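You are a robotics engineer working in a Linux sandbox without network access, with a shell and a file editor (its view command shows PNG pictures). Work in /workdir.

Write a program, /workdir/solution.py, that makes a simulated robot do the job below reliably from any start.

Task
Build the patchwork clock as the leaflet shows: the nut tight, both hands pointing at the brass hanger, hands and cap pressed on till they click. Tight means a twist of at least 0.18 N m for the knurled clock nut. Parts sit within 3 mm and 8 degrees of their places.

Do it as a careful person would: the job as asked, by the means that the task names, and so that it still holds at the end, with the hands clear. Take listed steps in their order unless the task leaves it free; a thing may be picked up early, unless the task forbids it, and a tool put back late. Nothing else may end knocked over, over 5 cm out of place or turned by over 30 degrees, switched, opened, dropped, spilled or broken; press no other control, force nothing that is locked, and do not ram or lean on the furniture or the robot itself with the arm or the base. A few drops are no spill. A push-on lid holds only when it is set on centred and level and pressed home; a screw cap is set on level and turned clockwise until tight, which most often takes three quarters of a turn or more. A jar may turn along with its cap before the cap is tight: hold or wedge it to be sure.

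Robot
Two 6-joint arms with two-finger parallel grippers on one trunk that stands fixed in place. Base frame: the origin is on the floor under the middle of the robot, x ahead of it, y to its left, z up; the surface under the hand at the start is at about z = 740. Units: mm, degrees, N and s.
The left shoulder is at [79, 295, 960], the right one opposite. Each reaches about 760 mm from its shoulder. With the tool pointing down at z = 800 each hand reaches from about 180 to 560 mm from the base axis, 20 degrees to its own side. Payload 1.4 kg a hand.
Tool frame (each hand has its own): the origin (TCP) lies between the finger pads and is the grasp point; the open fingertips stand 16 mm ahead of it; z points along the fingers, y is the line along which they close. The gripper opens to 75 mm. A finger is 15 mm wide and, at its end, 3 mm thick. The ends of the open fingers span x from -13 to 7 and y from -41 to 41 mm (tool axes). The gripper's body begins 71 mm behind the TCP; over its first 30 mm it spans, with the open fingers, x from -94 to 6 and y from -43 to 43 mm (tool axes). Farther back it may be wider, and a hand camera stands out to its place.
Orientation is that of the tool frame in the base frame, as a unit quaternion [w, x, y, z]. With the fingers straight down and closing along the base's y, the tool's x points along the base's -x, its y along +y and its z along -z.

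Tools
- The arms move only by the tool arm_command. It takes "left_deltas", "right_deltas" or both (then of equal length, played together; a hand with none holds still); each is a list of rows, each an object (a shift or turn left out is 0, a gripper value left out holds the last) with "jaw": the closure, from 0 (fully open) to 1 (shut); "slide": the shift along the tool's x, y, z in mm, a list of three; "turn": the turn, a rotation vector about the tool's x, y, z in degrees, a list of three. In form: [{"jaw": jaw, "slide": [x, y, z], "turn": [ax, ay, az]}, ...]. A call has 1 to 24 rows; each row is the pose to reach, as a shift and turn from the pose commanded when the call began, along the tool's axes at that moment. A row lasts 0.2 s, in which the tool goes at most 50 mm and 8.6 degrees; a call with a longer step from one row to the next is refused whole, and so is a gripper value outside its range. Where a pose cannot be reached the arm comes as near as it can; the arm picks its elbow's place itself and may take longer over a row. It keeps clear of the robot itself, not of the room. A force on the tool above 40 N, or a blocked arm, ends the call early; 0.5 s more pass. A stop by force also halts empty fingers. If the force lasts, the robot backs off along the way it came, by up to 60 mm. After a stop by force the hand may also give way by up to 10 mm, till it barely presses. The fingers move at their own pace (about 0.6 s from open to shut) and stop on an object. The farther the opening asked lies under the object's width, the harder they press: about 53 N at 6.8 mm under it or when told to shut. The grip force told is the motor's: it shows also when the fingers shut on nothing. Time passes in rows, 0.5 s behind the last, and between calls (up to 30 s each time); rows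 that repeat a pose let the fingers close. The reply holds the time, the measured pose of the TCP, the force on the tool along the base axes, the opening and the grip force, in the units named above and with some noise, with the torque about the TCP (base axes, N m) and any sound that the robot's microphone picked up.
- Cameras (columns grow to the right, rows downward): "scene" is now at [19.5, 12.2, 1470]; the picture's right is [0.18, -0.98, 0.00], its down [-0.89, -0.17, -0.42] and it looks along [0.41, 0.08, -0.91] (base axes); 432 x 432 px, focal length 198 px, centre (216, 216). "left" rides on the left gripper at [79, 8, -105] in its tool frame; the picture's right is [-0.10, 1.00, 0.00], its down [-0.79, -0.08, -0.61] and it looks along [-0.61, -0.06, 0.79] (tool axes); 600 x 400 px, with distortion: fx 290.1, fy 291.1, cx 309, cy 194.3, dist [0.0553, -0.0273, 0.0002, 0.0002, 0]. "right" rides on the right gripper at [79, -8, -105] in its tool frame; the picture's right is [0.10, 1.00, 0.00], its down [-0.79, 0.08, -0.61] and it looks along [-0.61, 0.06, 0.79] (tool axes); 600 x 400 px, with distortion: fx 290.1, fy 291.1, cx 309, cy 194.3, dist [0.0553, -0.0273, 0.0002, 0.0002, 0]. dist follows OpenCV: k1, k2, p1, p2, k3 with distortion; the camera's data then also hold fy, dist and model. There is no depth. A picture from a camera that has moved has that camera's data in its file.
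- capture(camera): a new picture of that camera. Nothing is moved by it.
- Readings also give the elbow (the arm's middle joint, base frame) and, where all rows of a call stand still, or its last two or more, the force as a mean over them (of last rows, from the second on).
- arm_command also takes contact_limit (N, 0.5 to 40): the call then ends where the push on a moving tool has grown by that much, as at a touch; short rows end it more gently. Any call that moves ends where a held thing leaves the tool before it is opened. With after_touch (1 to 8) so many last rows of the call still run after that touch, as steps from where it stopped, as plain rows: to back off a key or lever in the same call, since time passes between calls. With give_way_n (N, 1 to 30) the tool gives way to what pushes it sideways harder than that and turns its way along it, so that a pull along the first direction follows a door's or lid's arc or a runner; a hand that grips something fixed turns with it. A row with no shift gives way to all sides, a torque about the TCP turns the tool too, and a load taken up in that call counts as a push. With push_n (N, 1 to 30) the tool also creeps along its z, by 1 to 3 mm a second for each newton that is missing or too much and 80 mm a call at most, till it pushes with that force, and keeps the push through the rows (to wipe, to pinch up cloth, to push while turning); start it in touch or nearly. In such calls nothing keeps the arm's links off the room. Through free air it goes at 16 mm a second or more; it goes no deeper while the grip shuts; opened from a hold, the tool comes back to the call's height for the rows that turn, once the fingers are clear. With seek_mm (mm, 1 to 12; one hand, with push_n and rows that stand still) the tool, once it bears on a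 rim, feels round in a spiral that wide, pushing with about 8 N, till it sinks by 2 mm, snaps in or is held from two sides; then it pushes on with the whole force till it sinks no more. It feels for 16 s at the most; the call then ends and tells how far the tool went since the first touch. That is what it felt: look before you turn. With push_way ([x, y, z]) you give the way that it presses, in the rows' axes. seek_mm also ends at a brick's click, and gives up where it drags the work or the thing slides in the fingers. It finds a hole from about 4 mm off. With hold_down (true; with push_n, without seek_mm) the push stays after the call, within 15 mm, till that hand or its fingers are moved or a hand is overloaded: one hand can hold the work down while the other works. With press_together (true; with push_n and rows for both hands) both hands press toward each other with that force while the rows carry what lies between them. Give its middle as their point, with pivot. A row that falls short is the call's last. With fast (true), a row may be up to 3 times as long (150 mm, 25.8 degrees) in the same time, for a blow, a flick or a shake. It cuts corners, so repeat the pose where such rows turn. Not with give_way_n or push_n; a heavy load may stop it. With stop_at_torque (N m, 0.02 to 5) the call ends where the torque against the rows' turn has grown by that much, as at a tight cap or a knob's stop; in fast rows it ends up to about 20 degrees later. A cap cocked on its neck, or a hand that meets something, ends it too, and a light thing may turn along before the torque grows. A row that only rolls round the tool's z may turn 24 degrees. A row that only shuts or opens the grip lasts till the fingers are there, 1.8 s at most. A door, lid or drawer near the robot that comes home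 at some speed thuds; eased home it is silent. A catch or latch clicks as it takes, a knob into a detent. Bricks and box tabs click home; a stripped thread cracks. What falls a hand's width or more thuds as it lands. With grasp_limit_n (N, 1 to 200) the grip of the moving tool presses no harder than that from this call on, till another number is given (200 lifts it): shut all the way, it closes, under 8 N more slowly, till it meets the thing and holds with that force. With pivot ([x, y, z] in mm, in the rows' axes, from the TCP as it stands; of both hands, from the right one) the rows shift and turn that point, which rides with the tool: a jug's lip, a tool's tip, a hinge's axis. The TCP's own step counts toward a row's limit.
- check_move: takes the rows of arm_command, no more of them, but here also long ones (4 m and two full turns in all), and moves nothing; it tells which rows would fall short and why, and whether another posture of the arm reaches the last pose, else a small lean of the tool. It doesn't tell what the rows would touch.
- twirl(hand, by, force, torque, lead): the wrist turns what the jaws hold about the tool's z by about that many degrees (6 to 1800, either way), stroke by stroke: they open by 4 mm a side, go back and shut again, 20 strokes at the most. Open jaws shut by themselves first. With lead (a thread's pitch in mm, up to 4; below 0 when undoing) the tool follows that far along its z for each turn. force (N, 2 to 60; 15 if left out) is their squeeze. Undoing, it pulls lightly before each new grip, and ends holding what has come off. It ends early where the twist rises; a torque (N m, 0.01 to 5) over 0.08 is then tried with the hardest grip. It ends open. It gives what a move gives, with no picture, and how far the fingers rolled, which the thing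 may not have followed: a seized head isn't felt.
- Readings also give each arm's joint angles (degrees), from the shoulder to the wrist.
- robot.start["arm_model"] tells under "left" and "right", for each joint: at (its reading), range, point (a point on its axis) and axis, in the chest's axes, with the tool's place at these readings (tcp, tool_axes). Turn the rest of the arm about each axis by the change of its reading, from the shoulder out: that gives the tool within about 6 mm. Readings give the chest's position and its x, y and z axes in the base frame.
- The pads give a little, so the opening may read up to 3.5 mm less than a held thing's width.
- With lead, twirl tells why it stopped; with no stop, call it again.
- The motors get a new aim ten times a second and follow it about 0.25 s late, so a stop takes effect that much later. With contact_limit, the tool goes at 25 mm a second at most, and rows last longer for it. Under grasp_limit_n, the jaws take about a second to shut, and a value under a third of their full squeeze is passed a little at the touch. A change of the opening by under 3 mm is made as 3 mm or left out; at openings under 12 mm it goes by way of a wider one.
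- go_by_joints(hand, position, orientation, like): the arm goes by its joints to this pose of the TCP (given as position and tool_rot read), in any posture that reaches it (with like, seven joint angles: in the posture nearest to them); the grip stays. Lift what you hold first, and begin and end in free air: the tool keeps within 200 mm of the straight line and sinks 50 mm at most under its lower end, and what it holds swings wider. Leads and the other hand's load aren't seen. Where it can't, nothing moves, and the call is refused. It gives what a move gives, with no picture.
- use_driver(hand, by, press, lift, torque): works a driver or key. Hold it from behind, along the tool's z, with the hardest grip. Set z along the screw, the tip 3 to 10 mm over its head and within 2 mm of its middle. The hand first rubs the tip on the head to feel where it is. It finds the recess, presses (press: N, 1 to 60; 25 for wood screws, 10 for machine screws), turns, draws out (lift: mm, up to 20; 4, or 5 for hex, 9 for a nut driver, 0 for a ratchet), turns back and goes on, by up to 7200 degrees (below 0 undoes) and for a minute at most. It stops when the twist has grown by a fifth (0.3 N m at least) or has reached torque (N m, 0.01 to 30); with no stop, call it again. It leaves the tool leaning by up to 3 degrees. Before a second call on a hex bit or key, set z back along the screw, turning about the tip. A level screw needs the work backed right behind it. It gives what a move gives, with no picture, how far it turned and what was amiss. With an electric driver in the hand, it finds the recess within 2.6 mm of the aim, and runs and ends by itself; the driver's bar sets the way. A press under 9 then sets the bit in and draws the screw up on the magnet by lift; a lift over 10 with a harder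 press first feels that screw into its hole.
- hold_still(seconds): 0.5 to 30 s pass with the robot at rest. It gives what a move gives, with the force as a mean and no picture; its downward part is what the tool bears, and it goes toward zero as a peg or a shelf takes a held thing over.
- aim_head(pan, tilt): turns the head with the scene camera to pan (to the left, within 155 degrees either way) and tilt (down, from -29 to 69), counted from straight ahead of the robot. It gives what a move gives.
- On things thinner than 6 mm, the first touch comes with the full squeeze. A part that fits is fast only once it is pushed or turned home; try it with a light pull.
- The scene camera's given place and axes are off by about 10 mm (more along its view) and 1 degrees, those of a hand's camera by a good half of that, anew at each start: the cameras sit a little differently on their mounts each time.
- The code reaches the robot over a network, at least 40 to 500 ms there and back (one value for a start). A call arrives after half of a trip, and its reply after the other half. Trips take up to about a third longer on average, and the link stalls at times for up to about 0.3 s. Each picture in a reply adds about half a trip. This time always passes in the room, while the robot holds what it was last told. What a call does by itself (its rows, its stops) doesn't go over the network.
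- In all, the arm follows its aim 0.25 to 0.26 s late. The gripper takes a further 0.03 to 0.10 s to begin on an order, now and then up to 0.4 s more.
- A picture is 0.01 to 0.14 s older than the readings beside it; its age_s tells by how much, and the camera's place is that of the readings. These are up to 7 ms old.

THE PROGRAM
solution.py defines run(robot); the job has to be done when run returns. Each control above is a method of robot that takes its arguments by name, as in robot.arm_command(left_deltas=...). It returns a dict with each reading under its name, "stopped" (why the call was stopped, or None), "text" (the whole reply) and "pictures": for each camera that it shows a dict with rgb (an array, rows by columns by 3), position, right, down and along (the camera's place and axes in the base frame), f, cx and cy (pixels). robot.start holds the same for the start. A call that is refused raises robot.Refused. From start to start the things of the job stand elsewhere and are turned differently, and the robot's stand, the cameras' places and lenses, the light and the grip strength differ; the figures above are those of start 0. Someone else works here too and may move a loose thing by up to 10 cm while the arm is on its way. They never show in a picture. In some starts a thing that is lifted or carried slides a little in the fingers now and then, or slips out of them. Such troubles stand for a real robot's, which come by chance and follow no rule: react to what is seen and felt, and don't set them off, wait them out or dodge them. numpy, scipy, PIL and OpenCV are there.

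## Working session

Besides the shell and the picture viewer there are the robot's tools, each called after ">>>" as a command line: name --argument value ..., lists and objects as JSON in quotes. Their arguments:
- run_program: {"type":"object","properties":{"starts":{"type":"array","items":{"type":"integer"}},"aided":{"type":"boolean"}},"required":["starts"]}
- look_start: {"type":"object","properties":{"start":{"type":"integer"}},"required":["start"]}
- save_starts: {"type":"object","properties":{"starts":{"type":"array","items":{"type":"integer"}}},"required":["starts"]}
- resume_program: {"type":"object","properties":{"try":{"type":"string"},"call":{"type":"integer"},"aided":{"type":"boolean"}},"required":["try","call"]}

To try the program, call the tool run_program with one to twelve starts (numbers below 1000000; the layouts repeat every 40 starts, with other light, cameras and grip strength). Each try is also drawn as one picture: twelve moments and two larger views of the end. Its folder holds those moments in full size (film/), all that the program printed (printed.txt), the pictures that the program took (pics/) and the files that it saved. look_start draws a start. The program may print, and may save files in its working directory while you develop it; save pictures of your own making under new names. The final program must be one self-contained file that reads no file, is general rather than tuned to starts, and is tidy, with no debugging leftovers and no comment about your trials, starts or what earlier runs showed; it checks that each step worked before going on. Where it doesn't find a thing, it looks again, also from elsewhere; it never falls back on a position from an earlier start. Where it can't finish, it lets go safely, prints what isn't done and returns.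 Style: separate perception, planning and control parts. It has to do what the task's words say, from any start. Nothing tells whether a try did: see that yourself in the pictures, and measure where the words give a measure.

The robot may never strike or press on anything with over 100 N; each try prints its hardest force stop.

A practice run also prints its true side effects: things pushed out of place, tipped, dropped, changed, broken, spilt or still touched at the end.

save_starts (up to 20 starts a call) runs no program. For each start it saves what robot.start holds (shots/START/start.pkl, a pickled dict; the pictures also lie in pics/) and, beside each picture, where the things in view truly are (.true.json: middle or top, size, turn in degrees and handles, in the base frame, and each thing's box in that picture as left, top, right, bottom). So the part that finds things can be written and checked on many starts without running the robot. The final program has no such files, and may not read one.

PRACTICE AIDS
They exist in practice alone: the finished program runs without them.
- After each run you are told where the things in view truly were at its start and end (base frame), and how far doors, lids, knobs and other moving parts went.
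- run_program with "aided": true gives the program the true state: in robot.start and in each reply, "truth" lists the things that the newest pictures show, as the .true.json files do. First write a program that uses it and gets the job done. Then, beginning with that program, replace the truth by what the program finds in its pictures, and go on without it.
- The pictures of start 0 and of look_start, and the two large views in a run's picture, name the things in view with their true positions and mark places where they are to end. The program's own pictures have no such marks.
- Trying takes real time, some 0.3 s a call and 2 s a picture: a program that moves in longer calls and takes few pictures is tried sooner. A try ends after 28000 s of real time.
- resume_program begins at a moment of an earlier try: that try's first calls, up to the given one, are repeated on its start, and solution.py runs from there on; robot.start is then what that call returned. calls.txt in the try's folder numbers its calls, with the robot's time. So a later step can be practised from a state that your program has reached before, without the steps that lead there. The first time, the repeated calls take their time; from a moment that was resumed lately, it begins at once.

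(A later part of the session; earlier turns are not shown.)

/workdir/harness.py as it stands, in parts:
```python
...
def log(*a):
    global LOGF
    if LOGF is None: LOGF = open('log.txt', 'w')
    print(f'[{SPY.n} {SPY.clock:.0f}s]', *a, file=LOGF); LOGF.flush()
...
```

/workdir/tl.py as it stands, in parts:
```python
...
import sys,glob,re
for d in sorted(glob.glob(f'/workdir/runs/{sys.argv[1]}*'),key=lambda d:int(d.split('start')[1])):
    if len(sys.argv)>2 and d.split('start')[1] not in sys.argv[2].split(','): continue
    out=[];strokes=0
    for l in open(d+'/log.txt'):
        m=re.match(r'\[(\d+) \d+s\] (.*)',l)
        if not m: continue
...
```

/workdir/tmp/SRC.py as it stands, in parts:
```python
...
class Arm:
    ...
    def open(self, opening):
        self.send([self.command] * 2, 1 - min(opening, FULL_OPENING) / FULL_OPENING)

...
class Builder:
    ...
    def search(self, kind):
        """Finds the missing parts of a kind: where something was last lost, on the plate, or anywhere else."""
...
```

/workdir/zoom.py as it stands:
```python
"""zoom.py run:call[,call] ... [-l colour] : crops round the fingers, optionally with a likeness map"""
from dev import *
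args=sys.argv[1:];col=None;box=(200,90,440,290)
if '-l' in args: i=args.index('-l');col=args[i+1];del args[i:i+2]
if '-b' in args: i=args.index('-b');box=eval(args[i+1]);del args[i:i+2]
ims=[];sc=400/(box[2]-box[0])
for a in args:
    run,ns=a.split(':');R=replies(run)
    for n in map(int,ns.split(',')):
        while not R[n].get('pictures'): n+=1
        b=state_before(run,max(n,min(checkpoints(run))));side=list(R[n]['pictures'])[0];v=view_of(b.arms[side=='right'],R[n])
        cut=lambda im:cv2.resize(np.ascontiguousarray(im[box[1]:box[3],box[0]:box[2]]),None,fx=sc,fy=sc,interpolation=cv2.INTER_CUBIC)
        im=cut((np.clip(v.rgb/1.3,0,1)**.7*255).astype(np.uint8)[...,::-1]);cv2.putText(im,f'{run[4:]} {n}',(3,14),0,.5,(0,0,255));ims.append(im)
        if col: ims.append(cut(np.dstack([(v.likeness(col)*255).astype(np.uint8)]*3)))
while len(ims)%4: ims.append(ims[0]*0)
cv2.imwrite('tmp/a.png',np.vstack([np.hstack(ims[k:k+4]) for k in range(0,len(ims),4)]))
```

```bash
cd /workdir; cat > ent.py <<'E'
"""ent.py RUN minstrokes [kindpattern] [maxlines]: compact stroke histories"""
import sys,glob,re
num=r'-?\d+\.?\d*(?:e-?\d+)?'
for d in sorted(glob.glob(f'/workdir/runs/{sys.argv[1]}*'),key=lambda d:int(d.split('start')[1])):
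    cur=None;plan=''
    def flush():
        if cur and sum('>' in c for c in cur)>=int(sys.argv[2]) and re.search(sys.argv[3] if len(sys.argv)>3 else '',plan):
            print('==',d.split('start')[1],plan);k=int(sys.argv[4]) if len(sys.argv)>4 else 9
            for c in (cur if len(cur)<=k else cur[:k-2]+cur[-2:]): print('   ',c)
    for l in open(d+'/log.txt'):
        m=re.match(r'\[(\d+) \d+s\] (.*)',l)
        if not m: continue
        n,t=m.groups();t=t.strip()
        if t.startswith('PLAN'):
            flush();cur=[];k=re.search(r"'([a-z ]+)', '(\w+)', 'lean', (-?\d+)",t);plan=k and f'{n} {k[1]} {k[2]} lean {k[3]} q '+re.sub(r'\s|\.','',t.split('array(')[-1].split(')')[0]) or ''
        elif cur is None: continue
        elif t.startswith('on seat'):
            v=[float(x) for x in re.findall(num,t)];cur.append(f'{n} '+'%5.1f %5.1f %5.1f r %4.1f %4.1f %4.1f'%tuple(v[:6])+(' T %4.1f %4.1f %4.0f y%2.0f t%1.0f'%tuple(v[6:11]) if len(v)>10 else ''))
        elif t.startswith('STROKE') and cur:
            v=[float(x) for x in re.findall(num,t)];cur[-1]+=' > %4.1f %4.1f'%tuple(v[3:5])
        elif t.startswith('drag') and cur: cur[-1]+=' p'+t.split()[2]
        elif t.startswith('TROUBLE'): cur.append(t[:50])
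    flush()
E
python ent.py 036 17 petal 9
```

```text
== 0 421 green petal left lean 20 q [-20,38,10,28,14,-44]
    438   3.9  -1.4  23.5 r  0.3  0.4 -0.2 T  3.9 -0.1   24 y-0 t1
    441   5.0  -0.9   5.9 r  0.2 -0.3  0.6 T  5.3  0.4    6 y-0 t1 >  0.6 -1.9 p1.2
    443  -1.4  -0.1   5.2 r -0.1  0.4 -0.7 T -1.0  1.3    6 y-0 t1 > -1.4  1.4 p1.3
    445  -0.0   0.0   5.3 r  0.2  0.0 -0.4 T -0.1  0.9    5 y-0 t1 > -1.2 -1.6 p1.6
    447   0.6  -0.0   5.2 r  0.2 -0.1 -0.4 T  1.3  1.3    5 y-0 t1 > -0.8 -1.9 p1.9
    449   0.4  -0.1   5.1 r  0.1 -0.0 -0.3 T  0.4  1.7    5 y-0 t1 > -1.0 -1.7 p2.3
    451   0.2  -0.2   5.1 r  0.1 -0.1 -0.4 T -0.1  0.9    5 y-0 t1 > -1.2 -1.6 p2.6
    485  -0.4  -0.4   4.9 r -0.3 -0.3 -1.0 T -0.1  0.9    5 y-0 t1 > -1.8 -0.9 p2.6
    487   0.2  -0.4   2.7 r  0.4 -0.8 -2.4 T -0.0  0.1    3 y-2 t2
== 1 421 purple petal right lean 30 q [46,31,24,26,-28,70]
    434   1.1  -3.2  24.9 r -1.0  0.7  0.7 T  0.6 -3.7   25 y-0 t2
    437   3.9  -0.2   6.0 r -0.2 -0.3 -0.2 T  3.7 -1.1    6 y-1 t1 >  0.9  1.8 p1.2
    439  -1.2   0.7   5.3 r  0.6  1.0  0.3 T -2.1 -0.6    6 y-1 t1 > -2.0 -0.1 p1.3
    441  -0.9   0.4   5.1 r  0.7  0.7  0.3 T -2.1 -0.6    5 y-1 t1 > -2.0 -0.1 p1.8
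    443  -0.7   0.4   5.0 r  1.0  0.5  0.4 T -0.8 -1.0    5 y-1 t1 > -2.0  0.1 p2.2
    445  -0.5   0.5   4.9 r  1.3  0.3  0.6 T -0.8 -1.0    5 y-0 t1 > -2.0  0.4 p2.6
    447  -0.3   0.5   4.9 r  1.5  0.2  0.7 T -0.8 -1.0    5 y-0 t1 > -1.9  0.7 p2.6
    483  -1.5  -0.2   5.6 r  4.0 -1.6  2.8 T -1.9 -1.8    6 y 2 t3 > -2.0  0.4 p2.6
    TROUBLE in find_rib the purple petal does not go o
== 2 308 blue petal right lean 15 q [52,39,6,36,-13,56]
    322   2.7   1.3  22.9 r -2.4  0.5  0.3 T  3.4  3.0   21 y-0 t2
    325   0.7   2.7  13.2 r  0.9  0.5  0.1 T  1.3  3.9   12 y-0 t1 >  0.0  0.0 p1.2
    327   0.4   2.3  13.2 r  1.1  0.2  0.1 T  0.4  2.8   12 y-0 t1 >  0.0  0.0 p1.2
    329   0.4   1.7  13.5 r  1.1  0.1  0.1 T  0.4  2.8   12 y-0 t1 >  0.0  0.0 p1.2
    331   0.5   1.0  13.8 r  0.8  0.1  0.4 T  0.5  1.8   12 y-0 t1 >  0.0  0.0 p1.2
    333   0.4   0.7  13.8 r  0.7  0.1  0.4 T  0.5  1.8   12 y-0 t1 >  1.7 -1.1 p1.2
    335   0.4   0.5  13.8 r  0.7  0.0  0.3 T  0.5  1.8   12 y-0 t1 >  1.5 -1.3 p1.2
    371   0.1   0.6  13.9 r  1.0 -0.3  0.2 T  1.5  1.9   12 y-0 t2 >  1.9 -0.6 p1.2
    TROUBLE in find_rib the blue petal does not go ont
== 2 399 blue petal left lean 20 q [-34,18,42,12,9,-27]
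    417   0.9  -0.9  23.7 r  0.2  0.3 -0.4 T  0.7 -0.3   24 y 0 t2
    420   3.6   0.6   6.0 r  0.7 -0.3  0.2 T  2.6  1.9    6 y 0 t2 > -0.2  2.0 p1.2
    422  -1.4  -1.4   5.2 r -0.0  0.1 -0.7 T -2.3 -0.5    6 y-1 t1 >  1.3 -1.5 p1.3
    424  -0.9  -0.2   5.1 r  0.1 -0.1 -0.6 T -1.4  0.6    5 y-1 t1 >  0.6 -1.9 p1.7
    426   0.5  -0.3   5.0 r  0.4  0.0 -0.4 T -0.4  0.7    5 y-1 t2 >  1.5  1.3 p1.9
    428   0.4  -0.3   5.0 r  0.4  0.1 -0.3 T -0.4  0.7    5 y-1 t2 >  1.5  1.3 p2.3
    430   0.2  -0.3   5.1 r  0.1 -0.2 -0.6 T  0.6  0.7    5 y-1 t1 >  1.7  1.1 p2.6
    466  -0.3  -0.2   5.2 r  0.1 -0.7 -1.1 T -0.4  0.7    5 y-1 t1 >  2.0  0.3 p2.6
    TROUBLE in find_rib the blue petal does not go ont
== 2 492 blue petal left lean 20 q [-34,17,43,12,10,-28]
    513   3.4   1.5  23.3 r  1.1  0.2 -0.1 T  3.5  1.9   23 y 0 t2
    516   4.2  -0.9   6.0 r  0.3 -0.2  0.7 T  4.7  0.0    6 y 0 t2 >  0.3  2.0 p1.2
    518  -1.2   0.1   5.3 r  0.0 -0.4 -0.5 T -0.4  0.7    5 y-1 t1 >  0.6 -1.9 p1.3
    520   0.3  -0.1   5.2 r  0.2 -0.4 -0.3 T  0.6  0.7    5 y 0 t1 >  1.7  1.1 p1.6
    522   0.4   0.0   5.3 r  0.2 -0.5 -0.2 T  0.6  0.7    5 y 0 t1 >  1.5  1.3 p1.9
    524   0.2  -0.1   5.2 r -0.0 -0.7 -0.4 T  0.6  0.7    5 y 0 t1 >  1.7  1.1 p2.2
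    526  -0.1  -0.1   5.2 r  0.1 -0.8 -0.5 T  0.6  0.7    5 y-1 t1 >  1.8  0.8 p2.6
    562   0.0  -0.1   5.4 r  0.1 -1.7 -1.0 T  0.6  0.7    5 y-1 t2 >  2.0  0.3 p2.6
    TROUBLE in find_rib the blue petal does not go ont
== 2 779 purple petal left lean 15 q [-49,26,29,20,5,-18]
    801   4.6  -2.4  25.0 r -1.1  0.9  0.5 T  4.4 -2.3   25 y 1 t3
    804   7.0  -4.3   6.1 r -1.5 -0.1  0.4 T  6.8 -4.4    6 y-0 t2 > -1.8 -0.9 p1.2
    806   4.3  -2.5   5.9 r -1.3 -0.3  1.7 T  3.6 -2.8    6 y 1 t2 > -1.8 -0.9 p2.2
    808  -0.9   0.6   5.3 r -0.8  0.2  2.7 T -2.0  0.8    5 y 2 t1 >  2.0  0.0 p2.4
    810  -0.6  -0.0   5.1 r -0.6  0.6  2.3 T -1.5 -0.0    5 y 2 t1 >  1.9  0.6 p2.6
    812   0.1   0.0   5.0 r -0.5  1.1  2.5 T -0.2 -0.4    5 y 1 t2 >  2.0 -0.3 p2.6
    814   0.5   0.1   4.9 r -0.4  1.5  2.7 T  0.1 -0.4    5 y 2 t2 >  0.6 -1.9 p2.6
    850  -0.1  -0.5   5.5 r -1.6  5.2  5.6 T  0.4 -0.3    6 y 6 t6 >  0.1 -2.0 p2.6
    TROUBLE in find_rib the purple petal does not go o
== 3 404 blue petal left lean 35 q [-9,48,-6,37,-33,69]
    420   4.7   0.3  21.4 r  0.4  0.1  0.3 T  4.3  1.1   22 y 1 t2
    423   3.2  -0.5   5.8 r  0.3  0.2  0.9 T  3.2  0.3    6 y-0 t2 > -0.2 -2.0 p1.2
    425   3.1  -0.6   5.7 r  0.5  0.3  0.8 T  3.2  0.3    6 y-0 t2 > -0.2 -2.0 p2.0
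    427   2.6  -0.6   5.8 r  0.4  0.4  0.7 T  2.2  0.4    6 y-0 t2 > -0.2 -2.0 p2.6
    429  -1.1   0.1   5.4 r  0.4  1.1  0.3 T -1.8  1.0    5 y-0 t2 > -1.0  1.7 p2.6
    431   0.6  -0.1   5.0 r  0.3  0.8  0.3 T  0.2  0.7    5 y-0 t2 > -2.0 -0.4 p2.6
    433   0.5  -0.2   5.0 r  0.3  0.9  0.2 T  0.2  0.7    5 y-0 t1 > -2.0 -0.4 p2.6
    457   0.2  -0.1   5.0 r -0.9  1.5  0.1 T  0.1 -0.3    5 y 1 t1 > -2.0 -0.1 p2.6
    459  -0.6  -0.2   1.1 r -0.2  2.0 -1.7 T -0.6  0.2    1 y-2 t2
== 4 385 yellow petal left lean 35 q [-42,33,20,49,33,-111]
    400   0.8  -0.1  24.6 r  0.3  0.2 -0.3 T  0.8  0.4   25 y 0 t2
    403   3.8  -0.8   6.6 r  0.6 -0.5  0.3 T  4.3 -0.3    6 y 0 t2 >  1.3 -1.5 p1.2
    405  -0.4   0.3   6.2 r  0.6  0.3  0.7 T -0.2  0.0    6 y 0 t2 >  0.6  1.9 p1.4
    407   0.5  -2.4   6.2 r  0.4  0.1  0.9 T  0.6 -1.8    6 y 1 t2 > -1.0 -1.7 p1.4
    409  -0.3  -0.3   5.6 r  0.7  0.3  0.6 T -0.2  0.0    5 y 1 t2 > -1.8 -0.9 p1.7
    411   0.1  -0.0   5.8 r  0.3  0.2 -0.2 T -0.5  0.9    5 y 0 t2 > -1.4 -1.4 p2.0
    413   0.3   0.1   5.9 r -0.1  0.2 -0.8 T  0.1  1.1    6 y-1 t2 > -1.0 -1.7 p2.3
    449   0.1  -0.3   5.8 r -1.1  1.2 -5.8 T -0.1  0.9    5 y-6 t1 > -1.2 -1.6 p2.6
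    TROUBLE in find_rib the yellow petal does not go o
== 4 694 blue petal left lean 20 q [-29,24,32,17,12,-37]
    718   4.3  -0.0  23.6 r  0.9 -0.1 -0.4 T  4.3 -0.8   23 y-1 t1
    721   5.2  -3.1   6.9 r -0.1 -0.1 -0.6 T  5.7 -4.1    6 y-1 t0 > -1.0 -1.7 p1.2
    723   2.7  -1.7   7.0 r -0.9 -0.8 -0.8 T  2.9 -2.5    6 y-1 t1 >  0.0  0.0 p1.2
    725   1.8  -1.4   7.1 r -1.2 -1.1 -0.7 T  1.9 -2.3    6 y-1 t1 >  0.0  0.0 p1.2
    727   1.6  -1.4   7.1 r -1.2 -1.2 -0.8 T  1.9 -2.3    6 y-1 t1 >  0.0  0.0 p1.2
    729   1.3  -1.3   7.1 r -1.4 -1.2 -0.8 T  1.9 -2.3    6 y-2 t1 >  0.0  0.0 p1.2
    731   1.2  -1.3   7.1 r -1.3 -1.2 -0.9 T  1.0 -2.2    6 y-2 t1 >  0.0  0.0 p1.2
    767   0.9  -1.4   7.2 r -1.5 -1.8 -1.1 T  1.0 -2.2    6 y-2 t2 >  0.0  0.0 p1.2
    TROUBLE in find_rib the blue petal does not go ont
== 4 976 pink petal left lean 30 q [-22,28,30,5,-14,25]
    993   7.2  -2.9  24.2 r  0.3 -0.7  0.9 T  7.9 -1.1   26 y 1 t3
    996   4.7   0.9   4.8 r  0.3  0.5  0.1 T  5.5  2.2    6 y-0 t3 > -1.4 -1.4 p1.2
    998   4.5   0.8   4.8 r  0.4  0.4  0.2 T  5.5  2.2    6 y-0 t3 > -1.4 -1.4 p2.2
    1000  -2.4  -1.0   4.6 r  0.8  0.9 -1.0 T -1.4  0.2    6 y-1 t3 >  0.9  1.8 p2.1
    1002  -2.1  -1.1   4.5 r  0.6  0.7 -0.4 T -1.4  0.2    6 y-1 t3 >  0.6  1.9 p2.6
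    1004  -1.5  -1.0   4.5 r  0.5  0.9 -0.6 T -0.8  0.9    6 y-1 t3 >  0.3  2.0 p2.6
    1006  -0.9  -0.9   4.6 r  0.3  1.2 -0.9 T  0.6  1.1    6 y-1 t3 >  0.3  2.0 p2.6
    1042   0.3  -0.5   5.2 r -0.4  3.1 -1.4 T  1.4  1.1    6 y-1 t3 > -1.0  1.7 p2.6
    TROUBLE in find_rib the pink petal does not go ont
== 4 1069 pink petal left lean 30 q [-22,27,31,4,-13,24]
    1090   2.6   0.6  21.6 r  0.3  0.2 -0.7 T  3.4  3.4   23 y 1 t3
    1093   5.8   0.1   4.5 r  0.3  0.6 -0.2 T  6.2  3.6    6 y 1 t3 > -1.8 -0.9 p1.2
    1095   1.6  -0.8   4.5 r  0.0  0.2 -0.1 T  2.1  1.9    6 y-0 t3 > -2.0 -0.1 p1.7
    1097   0.9  -0.9   4.5 r  0.2  0.3 -0.3 T  1.3  2.5    6 y-0 t3 > -2.0  0.1 p2.2
    1099   0.9  -0.8   4.5 r  0.2  0.2 -0.1 T  0.7  1.8    6 y-0 t3 > -2.0  0.1 p2.6
    1101   0.7  -0.9   4.5 r  0.2  0.3 -0.3 T  0.7  1.8    6 y-0 t3 > -2.0  0.1 p2.6
    1103   0.5  -1.0   4.5 r  0.1  0.3 -0.5 T  0.7  1.8    6 y-0 t3 > -2.0  0.4 p2.6
    1139   0.1  -0.8   4.8 r -0.4  1.4 -0.3 T  0.8  1.0    6 y-1 t3 > -1.0  1.7 p2.6
    TROUBLE in find_rib the pink petal does not go ont
== 4 1209 pink petal right lean 30 q [45,49,-10,49,30,-86]
    1230   6.0   7.1  23.8 r  1.6  0.6 -1.8 T  5.8  7.0   24 y 0 t3
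    1233   8.8   1.0   5.9 r  0.3 -0.8  2.2 T  8.1  2.2    6 y 2 t2 >  1.7  1.1 p1.2
    1235   2.4  -0.0   5.3 r -1.2  0.4  1.7 T  2.5  1.9    6 y 2 t2 >  1.8  0.8 p1.9
    1237   2.0  -0.1   5.3 r -1.3  0.5  2.0 T  1.8  1.2    6 y 2 t2 >  1.8  0.8 p2.4
    1239  -1.8  -1.6   5.3 r -0.7  1.2  2.9 T -1.7  0.3    6 y 2 t2 > -0.5 -1.9 p2.5
    1241  -1.5  -1.3   5.0 r -0.8  1.1  1.6 T -1.7  0.3    6 y 2 t2 > -0.2 -2.0 p2.6
    1243  -1.1  -1.3   4.8 r -0.9  0.9  1.3 T -1.1 -0.1    6 y 1 t2 >  0.1 -2.0 p2.6
    1279  -0.0  -0.8   5.2 r -2.0  0.1 -2.0 T  0.1  1.6    6 y-1 t1 >  1.1 -1.7 p2.6
    TROUBLE in find_rib the pink petal does not go ont
== 5 481 pink petal left lean 35 q [-25,31,26,0,-16,24]
    496   5.3   1.4  20.9 r  1.0  0.2 -0.2 T  5.3  3.0   22 y 1 t3
    499   4.2   0.2   5.2 r  0.0  0.1 -0.2 T  5.3  3.0    6 y 1 t3 > -1.6 -1.2 p1.2
    501   4.2  -0.0   5.2 r  0.2 -0.2 -0.0 T  4.7  2.2    6 y 1 t3 > -1.8 -0.9 p2.1
    503  -4.1  -2.8   4.5 r  0.4 -0.1  0.6 T -3.0  0.7    6 y-0 t3 >  0.9  1.8 p1.8
    505  -2.5  -1.3   4.8 r -0.1  0.3  1.2 T -0.9  1.6    6 y-0 t3 >  1.1  1.7 p2.5
    507   0.5  -1.1   5.0 r -0.3  0.5  0.9 T  2.0  1.2    6 y-0 t3 > -1.9  0.7 p2.6
    509  -0.2  -0.4   5.1 r -0.2  0.7  0.7 T  0.6  1.1    6 y-0 t3 >  0.3  2.0 p2.6
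    545  -0.2  -0.1   5.3 r  0.2  1.5 -0.8 T  0.7  1.8    6 y-1 t4 > -0.5  1.9 p2.6
    TROUBLE in find_rib the pink petal does not go ont
== 5 572 pink petal right lean 35 q [39,46,-3,47,35,-89]
    589   4.9   3.1  21.4 r  0.1  0.8 -1.8 T  5.4  3.3   22 y-0 t2
    592   5.9  -0.1   6.0 r  1.2 -0.3  1.8 T  5.6  0.5    6 y 2 t2 >  1.7  1.1 p1.2
    594  -1.1  -0.4   5.4 r  0.2  1.2  2.0 T -0.7 -0.7    6 y 2 t2 > -0.5 -1.9 p1.3
    596  -1.1  -0.5   5.2 r  0.2  1.1  1.8 T -0.7 -0.7    5 y 2 t2 > -0.5 -1.9 p1.8
    598  -0.6  -0.4   5.2 r -0.4  0.9  1.6 T -0.1  0.1    5 y 1 t1 >  0.1 -2.0 p2.2
    600  -0.4  -0.4   5.1 r -0.7  1.0  1.0 T -0.1  0.1    5 y 1 t1 >  0.3 -2.0 p2.6
    602  -0.4  -1.2   4.7 r -1.1  0.0  1.3 T -0.1  1.5    5 y 1 t1 >  0.3 -2.0 p2.6
    638  -0.2  -0.7   5.0 r -5.9 -0.4 -4.2 T  0.7  1.1    5 y-6 t3 >  0.9 -1.8 p2.6
    TROUBLE in find_rib the pink petal does not go ont
== 5 726 pink petal left lean 35 q [-28,32,26,-2,-10,14]
    748   3.7   2.9  22.8 r  1.0  0.5 -0.9 T  3.8  5.1   24 y 1 t3
    751   5.0   1.3   5.8 r  0.9  0.3  1.6 T  5.8  2.9    6 y 2 t2 > -1.4 -1.4 p1.2
    753   4.0   0.8   5.7 r  0.2 -0.2  2.0 T  5.8  2.9    6 y 2 t2 > -1.4 -1.4 p2.1
    755  -3.0  -1.1   5.1 r  0.5 -0.6  1.8 T -1.3  1.7    6 y 1 t2 >  0.9  1.8 p1.9
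    757  -2.9  -1.1   5.1 r  0.0 -0.4  1.9 T -1.3  1.7    6 y 1 t2 >  0.9  1.8 p2.6
    759   0.1  -0.5   5.3 r -0.3 -0.1  2.1 T  0.8  1.0    6 y 1 t2 > -0.5  1.9 p2.6
    761  -0.2  -0.3   5.3 r -1.2  0.1  2.3 T  0.8  1.0    6 y 1 t2 >  0.1  2.0 p2.6
    797  -1.8  -0.9   5.4 r  0.1  1.2 -0.0 T  0.3  1.0    6 y-0 t2 > -0.2  2.0 p2.6
    TROUBLE in find_rib the pink petal does not go ont
== 5 850 pink petal left lean 20 q [-29,40,7,24,-5,14]
    864   4.8   1.1  23.7 r  0.6 -0.7 -0.5 T  6.0  2.1   24 y-0 t2
    867   2.5   0.5   5.2 r -0.9 -0.1  0.8 T  3.9  2.9    6 y 1 t1 > -1.4 -1.4 p1.2
    869   2.4   0.3   5.1 r -0.8 -0.1  0.7 T  3.2  2.2    6 y-0 t1 > -1.6 -1.2 p1.9
    871  -2.5  -1.1   4.7 r -0.3  0.1 -0.6 T -1.1  1.1    6 y-0 t1 >  0.9  1.8 p1.8
    873  -2.2  -0.6   4.8 r -0.5  0.8 -1.0 T -0.4  1.7    6 y-0 t1 >  0.9  1.8 p2.4
    875   0.5  -1.2   4.6 r -1.0  1.1 -0.6 T  1.8  0.2    6 y-1 t1 > -1.8  0.9 p2.6
    877   0.7  -1.3   4.6 r -0.7  1.1 -0.4 T  1.8  0.2    6 y-1 t1 > -1.8  0.9 p2.6
    913  -0.1  -0.6   4.8 r -1.1  2.1 -1.5 T  1.2  0.9    6 y-1 t2 > -0.5  1.9 p2.6
    TROUBLE in find_rib the pink petal does not go ont
== 8 174 red petal left lean 35 q [-21,28,32,-2,15,-23]
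    195  -0.1   1.8  27.4 r  0.1 -0.1  0.3 T -0.1  2.0   27 y 1 t2
    198  -1.5   1.3   6.3 r  0.6 -0.2 -0.2 T -1.1  2.1    6 y 1 t2 >  1.5 -1.3 p1.2
    200   0.8  -0.7   5.4 r  0.4 -0.0  0.1 T  0.7 -0.1    5 y 1 t2 > -2.0  0.4 p1.3
    202   0.3  -0.8   5.2 r  0.4 -0.0 -0.0 T  0.7 -0.1    5 y 1 t2 > -0.5  1.9 p1.7
    204   0.1  -0.7   5.2 r  0.4 -0.0 -0.1 T  0.7 -0.1    5 y 1 t2 > -0.5  1.9 p2.1
    206  -0.1  -0.6   5.2 r  0.4 -0.2 -0.1 T  0.8  0.9    5 y 1 t2 > -0.2  2.0 p2.5
    208  -0.2  -0.6   5.2 r  0.4 -0.4 -0.3 T -0.2  1.0    5 y 1 t2 >  0.1  2.0 p2.6
    244  -0.0  -0.3   5.7 r  1.1 -1.3 -1.6 T -0.0  0.7    6 y-1 t3 >  0.1  2.0 p2.6
    TROUBLE in find_rib the red petal does not go onto
== 8 417 green petal left lean 20 q [-16,45,-4,32,-12,34]
    431   3.6  -0.7  25.4 r  0.2  0.3  0.1 T  3.3 -0.2   25 y 0 t2
    434   3.9   0.7   6.3 r  1.2  0.0  0.5 T  3.8  2.0    6 y 0 t2 > -1.2  1.6 p1.2
    436   3.8   0.7   6.4 r  1.3 -0.1  0.3 T  3.8  2.0    6 y 0 t2 > -1.2  1.6 p2.1
    438  -1.0  -0.1   5.5 r  1.3  0.2 -0.3 T -1.0  0.7    5 y 0 t2 >  1.8 -0.8 p2.2
    440  -0.7  -0.1   5.4 r  1.6  0.1 -0.3 T -1.0  0.7    5 y 0 t2 >  1.9 -0.6 p2.6
    442  -0.3  -0.1   5.4 r  1.3  0.2 -0.4 T -1.0  0.7    5 y 0 t2 >  2.0 -0.3 p2.6
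    444   0.0  -0.2   5.3 r  1.3  0.2 -0.3 T -0.2  0.1    5 y 0 t2 >  2.0  0.3 p2.6
    472   0.4  -0.3   5.5 r  1.3  1.6 -0.6 T  1.2  0.3    5 y 0 t2 >  1.7  1.1 p2.6
    474   0.5  -0.2   5.6 r  1.2  1.8 -0.6 T  1.2  0.3    5 y 0 t2 >  1.7  1.1 p2.6
== 8 620 pink petal left lean 20 q [-22,33,18,30,18,-61]
    637   5.7  -1.4  23.0 r -0.3  0.3 -0.3 T  6.4  0.2   25 y 1 t2
    640   6.7  -0.2   5.5 r  0.8 -1.5  1.6 T  7.7  1.7    6 y 1 t3 > -1.8 -0.9 p1.2
    642   2.9  -0.9   5.2 r  0.6 -0.8  1.4 T  4.2  0.7    6 y 1 t2 > -2.0 -0.4 p1.9
    644  -2.0  -0.3   4.6 r -0.9  0.2  0.8 T -0.8  0.9    6 y-0 t2 >  1.3  1.5 p2.0
    646   0.0  -0.6   4.6 r -0.5 -0.3  1.2 T  0.6  1.1    5 y 1 t2 > -1.2  1.6 p2.3
    648  -0.2  -0.8   4.3 r -0.2 -0.2  0.8 T  0.6  1.1    5 y 1 t2 > -1.0  1.7 p2.6
    650  -0.1  -0.4   4.5 r -0.7 -0.2  0.8 T  0.6  1.1    5 y 1 t2 > -1.2  1.6 p2.6
    686  -0.3  -0.7   4.4 r -0.9 -0.9 -0.1 T  0.6  1.1    5 y-0 t1 > -0.8  1.9 p2.6
    TROUBLE in find_rib the pink petal does not go ont
== 8 777 pink petal left lean 20 q [-22,33,18,30,18,-61]
    794   4.3   2.8  25.6 r  0.5  0.2 -0.2 T  4.7  2.8   26 y 1 t2
    797   4.5  -0.1   5.7 r -0.0 -0.9  1.1 T  4.8  1.4    6 y 1 t1 > -1.8 -0.9 p1.2
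    799  -1.6  -0.9   4.6 r -0.2  0.4  0.1 T -0.8  0.9    5 y-0 t1 >  0.6  1.9 p1.3
    801  -1.4  -1.0   4.5 r  0.1  0.2 -0.2 T -0.8  0.9    5 y-0 t1 >  0.3  2.0 p1.8
    803  -1.6  -0.6   4.6 r -0.7  0.2 -0.3 T -0.8  0.9    5 y-0 t1 >  1.1  1.7 p2.4
    805  -0.6  -0.5   4.5 r -1.3  0.2  0.3 T -0.8  0.9    5 y-0 t0 > -0.2  2.0 p2.6
    807  -0.6  -0.8   4.6 r -0.2 -0.1 -0.4 T -0.8  0.9    5 y-0 t0 > -0.2  2.0 p2.6
    843  -0.1  -0.5   5.2 r -3.5 -3.3 -2.3 T  0.7  1.8    6 y-2 t4 > -0.5  1.9 p2.6
    TROUBLE in find_rib the pink petal does not go ont
== 9 558 pink petal left lean 20 q [-35,44,-1,29,-9,26]
    575   5.6   2.4  23.7 r  1.0  0.5  0.1 T  6.3  3.6   24 y 1 t2
    578   6.9  -0.1   5.4 r -0.5 -0.2  0.6 T  7.0  0.8    6 y 1 t1 > -1.8 -0.9 p1.2
    580   6.7  -0.3   5.3 r -0.3 -0.4  0.6 T  7.0  0.8    6 y-0 t1 > -1.8 -0.9 p2.5
    582  -2.1  -0.1   4.9 r  1.0 -0.3 -1.5 T -1.0  0.9    6 y-0 t2 >  1.1  1.7 p2.5
    584   0.0  -0.1   4.7 r -0.1 -0.0 -0.7 T  1.2  0.7    5 y-0 t1 >  0.3  2.0 p2.6
    586   0.1  -0.1   4.6 r  0.1  0.2 -0.8 T  1.2  0.7    5 y-0 t1 > -0.2  2.0 p2.6
    588  -0.0  -0.0   4.6 r -0.3  0.6 -0.7 T  1.2  0.7    5 y-0 t1 >  0.1  2.0 p2.6
    624   0.5  -0.3   4.7 r -1.2  2.4 -0.4 T  1.2  0.7    5 y-0 t2 > -0.8  1.9 p2.6
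    TROUBLE in find_rib the pink petal does not go ont
== 10 99 red petal left lean 20 q [-33,49,-11,41,-17,56]
    118  -0.8   1.5  22.1 r -0.0  0.1  0.5 T -0.5  3.0   23 y 0 t1
    121  -0.9   1.6   5.5 r  0.0  0.5 -1.0 T -0.5  3.0    6 y 0 t2 >  0.9 -1.8 p1.2
    123   0.8  -2.5   4.7 r -0.2 -0.3 -1.1 T  0.5 -1.0    5 y-1 t1 >  0.1  2.0 p1.1
    125  -0.6  -1.0   4.3 r -0.2  0.4 -1.4 T -0.5  0.0    5 y-1 t1 >  1.1  1.7 p1.6
    127  -0.4  -1.0   4.4 r -0.7  0.7 -1.2 T -0.5  1.0    5 y 0 t1 >  1.1  1.7 p2.0
    129  -0.2  -0.8   4.5 r -0.8  0.8 -1.4 T  0.5  1.0    5 y 0 t1 >  0.9  1.8 p2.4
    131   0.3  -0.6   4.8 r -1.2  1.1 -1.4 T  0.5  0.3    5 y-1 t1 >  0.3  2.0 p2.6
    167   0.4   0.4   5.8 r -2.5  2.8 -2.3 T  0.7  2.0    6 y-2 t3 >  0.1  2.0 p2.6
    TROUBLE in find_rib the red petal does not go onto
== 10 510 blue petal left lean 20 q [-45,47,-7,37,15,-49]
    528   0.9  -1.0  21.4 r  0.5  0.5  0.4 T  1.1 -0.8   21 y-0 t1
    531   3.3  -2.7   6.1 r  0.8  0.5  0.7 T  2.9 -3.0    6 y-0 t1 >  1.3  1.5 p1.2
    533   3.2  -2.8   6.2 r  0.6  0.4  0.6 T  2.9 -3.0    6 y-0 t1 >  1.3  1.5 p2.1
    535  -1.9   1.9   5.8 r  0.9  0.9  1.4 T -1.7  1.6    6 y-0 t1 > -1.8 -0.9 p2.0
    537  -1.2   0.1   5.1 r  0.6  0.7  1.2 T -1.0 -0.5    5 y-0 t1 > -1.2 -1.6 p2.5
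    539   0.6  -0.0   5.2 r  0.9  0.6  0.9 T  1.0 -0.8    5 y-1 t1 > -0.8  1.9 p2.6
    541  -1.1   0.4   5.0 r  1.0  0.9  1.3 T -1.0 -0.5    5 y-0 t1 > -1.8 -0.9 p2.6
    561   0.1   0.1   5.2 r  2.0  1.4  1.3 T -0.0 -0.6    5 y-1 t0 > -2.0  0.1 p2.6
    563  -0.0   0.1   5.2 r  2.0  1.5  1.3 T -0.0 -0.6    5 y-1 t0 > -2.0  0.1 p2.6
== 10 664 pink petal right lean 20 q [49,45,-4,55,-19,107]
    689   4.1  -0.1  24.8 r -0.1  0.2  0.2 T  3.8  0.0   25 y 0 t2
    692   5.8   1.0   5.2 r  0.2 -0.0 -0.3 T  5.2  0.3    6 y 0 t2 >  1.5  1.3 p1.2
    694   3.4   0.2   5.3 r  0.4  0.2 -0.7 T  2.4 -0.3    6 y 0 t2 >  1.7  1.1 p2.0
    696  -1.3   0.1   4.8 r  0.1  1.1 -0.5 T -1.2 -0.3    6 y 0 t2 > -2.0  0.1 p2.1
    698   0.3   0.4   4.2 r  0.9  0.6 -0.7 T  0.2 -0.0    5 y 0 t2 > -0.8  1.9 p2.4
    700   0.4   0.3   4.2 r  1.1  0.7 -0.6 T  0.2 -0.0    5 y 0 t2 > -0.5  1.9 p2.6
    702   0.2   0.3   4.3 r  1.2  0.7 -0.3 T  0.7  0.8    5 y 0 t1 > -0.8  1.9 p2.6
    734  -0.1   1.2   4.1 r  1.3  1.5  4.1 T  0.1 -1.1    5 y 3 t2 > -1.0  1.7 p2.6
    736  -0.2   1.2   3.9 r  1.5  1.9  4.9 T -0.3 -0.8    5 y 5 t2
```

```bash
cd /workdir; W=130 ./lg 036_start2 "on seat|drag|  plate|sink left" 417 445; python zoom.py 036_start2:420,424,430,466 036_start9:580,584,588,624 -b 180,60,480,310
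```

```text
[417 860s] plate [ 1.85 2.92 -0.34 0.32 -0.04 0.58]
[417 860s] on seat [ 0.88 -0.89 23.7 ] rv[ 0.24 0.35 -0.38] TRUE [ 0.7 -0.3 24. ] 0 tilt 2
[419 865s] sink left 4.04 [3.01 1.2 5.42] rv[ 0.83 -0.27 -0.31]
[420 865s] plate [-0.65 -0.49 -0.39 -0.09 0.14 -0.09]
[420 865s] on seat [3.63 0.57 5.96] rv[ 0.68 -0.27 0.18] TRUE [2.6 1.9 6. ] 0 tilt 2
[421 867s] drag pull 1.2 moved [-0.97 0.15 0.05 -1.04 -0.18 -0.06]
[422 867s] plate [-1.55 -2.06 0.45 -0.21 0.09 -0.31]
[422 867s] on seat [-1.4 -1.4 5.24] rv[-0.01 0.06 -0.67] TRUE [-2.3 -0.5 6. ] -1 tilt 1
[423 869s] drag pull 1.3 moved [0.39 0.07 0.01 0.35 0.25 0.12]
[424 869s] plate [ 1.11 2.97 -0.39 0.28 0.03 0.33]
[424 869s] on seat [-0.89 -0.22 5.13] rv[ 0.15 -0.13 -0.61] TRUE [-1.4 0.6 5. ] -1 tilt 1
[425 871s] drag pull 1.7 moved [ 0.37 0.08 -0.04 0.09 -0.04 0.05]
[426 871s] plate [ 0.51 0.51 -0.35 0.16 -0.1 0.03]
[426 871s] on seat [ 0.47 -0.35 5.03] rv[ 0.42 0.03 -0.42] TRUE [-0.4 0.7 5. ] -1 tilt 2
[427 873s] drag pull 1.9 moved [-0.41 -0.05 -0. 0.03 -0.46 -0.1 ]
[428 873s] plate [-2.41 -3.22 0.64 -0.39 0.17 -0.43]
[428 873s] on seat [ 0.42 -0.34 5.01] rv[ 0.41 0.07 -0.32] TRUE [-0.4 0.7 5. ] -1 tilt 2
[429 876s] drag pull 2.3 moved [-0.32 0.02 -0.03 0.06 0.29 -0.03]
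[430 876s] plate [-0.48 -0.44 0.05 -0.07 0.09 -0.01]
[430 876s] on seat [ 0.18 -0.3 5.08] rv[ 0.15 -0.24 -0.59] TRUE [0.6 0.7 5. ] -1 tilt 1
[431 878s] drag pull 2.6 moved [-0.02 0.01 0.01 0.01 0.03 -0.01]
[432 878s] plate [-0.12 0.35 -0.12 0.05 0.04 0.05]
[432 878s] on seat [-0.1 -0.31 5.05] rv[ 0.16 -0.24 -0.7 ] TRUE [0.6 0.7 5. ] -1 tilt 1
[433 880s] drag pull 2.6 moved [-0.1 -0.01 0. 0.21 0.17 0.07]
[434 880s] plate [-0.77 0.83 -0.23 0.17 0.15 -0.01]
[434 880s] on seat [-0.32 -0.26 5.11] rv[-0.06 -0.38 -0.72] TRUE [-0.4 0.7 5. ] -1 tilt 1
[435 882s] drag pull 2.6 moved [-0.02 0.06 -0.06 0.18 0.08 0.04]
[436 882s] plate [-0.36 0.58 -0.26 0.14 0.05 0.01]
[436 882s] on seat [-0.42 -0.27 5.1 ] rv[-0.03 -0.42 -0.75] TRUE [-0.4 0.7 5. ] -1 tilt 1
[437 884s] drag pull 2.6 moved [ 0.4 0.03 -0.05 0.07 0.32 0.1 ]
[438 884s] plate [ 2.13 2.72 -0.25 0.29 -0.13 0.39]
[438 884s] on seat [-0.34 -0.28 5.11] rv[-0.03 -0.45 -0.71] TRUE [-0.3 -0.3 5. ] -1 tilt 1
[439 887s] drag pull 2.6 moved [ 0.24 -0. -0.01 0.04 -0.27 -0.01]
[440 887s] plate [ 0.11 0.19 -0.01 0.02 -0.08 0.02]
[440 887s] on seat [-0.05 -0.26 5.1 ] rv[ 0.22 -0.18 -0.67] TRUE [ 0.7 -0.3 5. ] -1 tilt 1
[441 889s] drag pull 2.6 moved [-0.38 -0. -0. 0.02 -0.39 -0.14]
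[442 889s] plate [-1.99 -2.99 0.22 -0.53 0.14 -0.52]
[442 889s] on seat [-0.04 0.07 5.38] rv[ 0.31 -0.36 -0.49] TRUE [ 0.7 -0.3 5. ] -1 tilt 1
[443 891s] drag pull 2.6 moved [-0.18 0.04 -0.05 -0.18 0.07 -0.04]
[444 891s] plate [ 0.31 -1.09 0.34 -0.01 -0.07 0.17]
[444 891s] on seat [-0.14 -0.26 5.13] rv[ 0.15 -0.31 -0.83] TRUE [ 0.7 -0.3 5. ] -1 tilt 1
[445 893s] drag pull 2.6 moved [-0. -0. 0.02 0.1 0.03 0.05]
```

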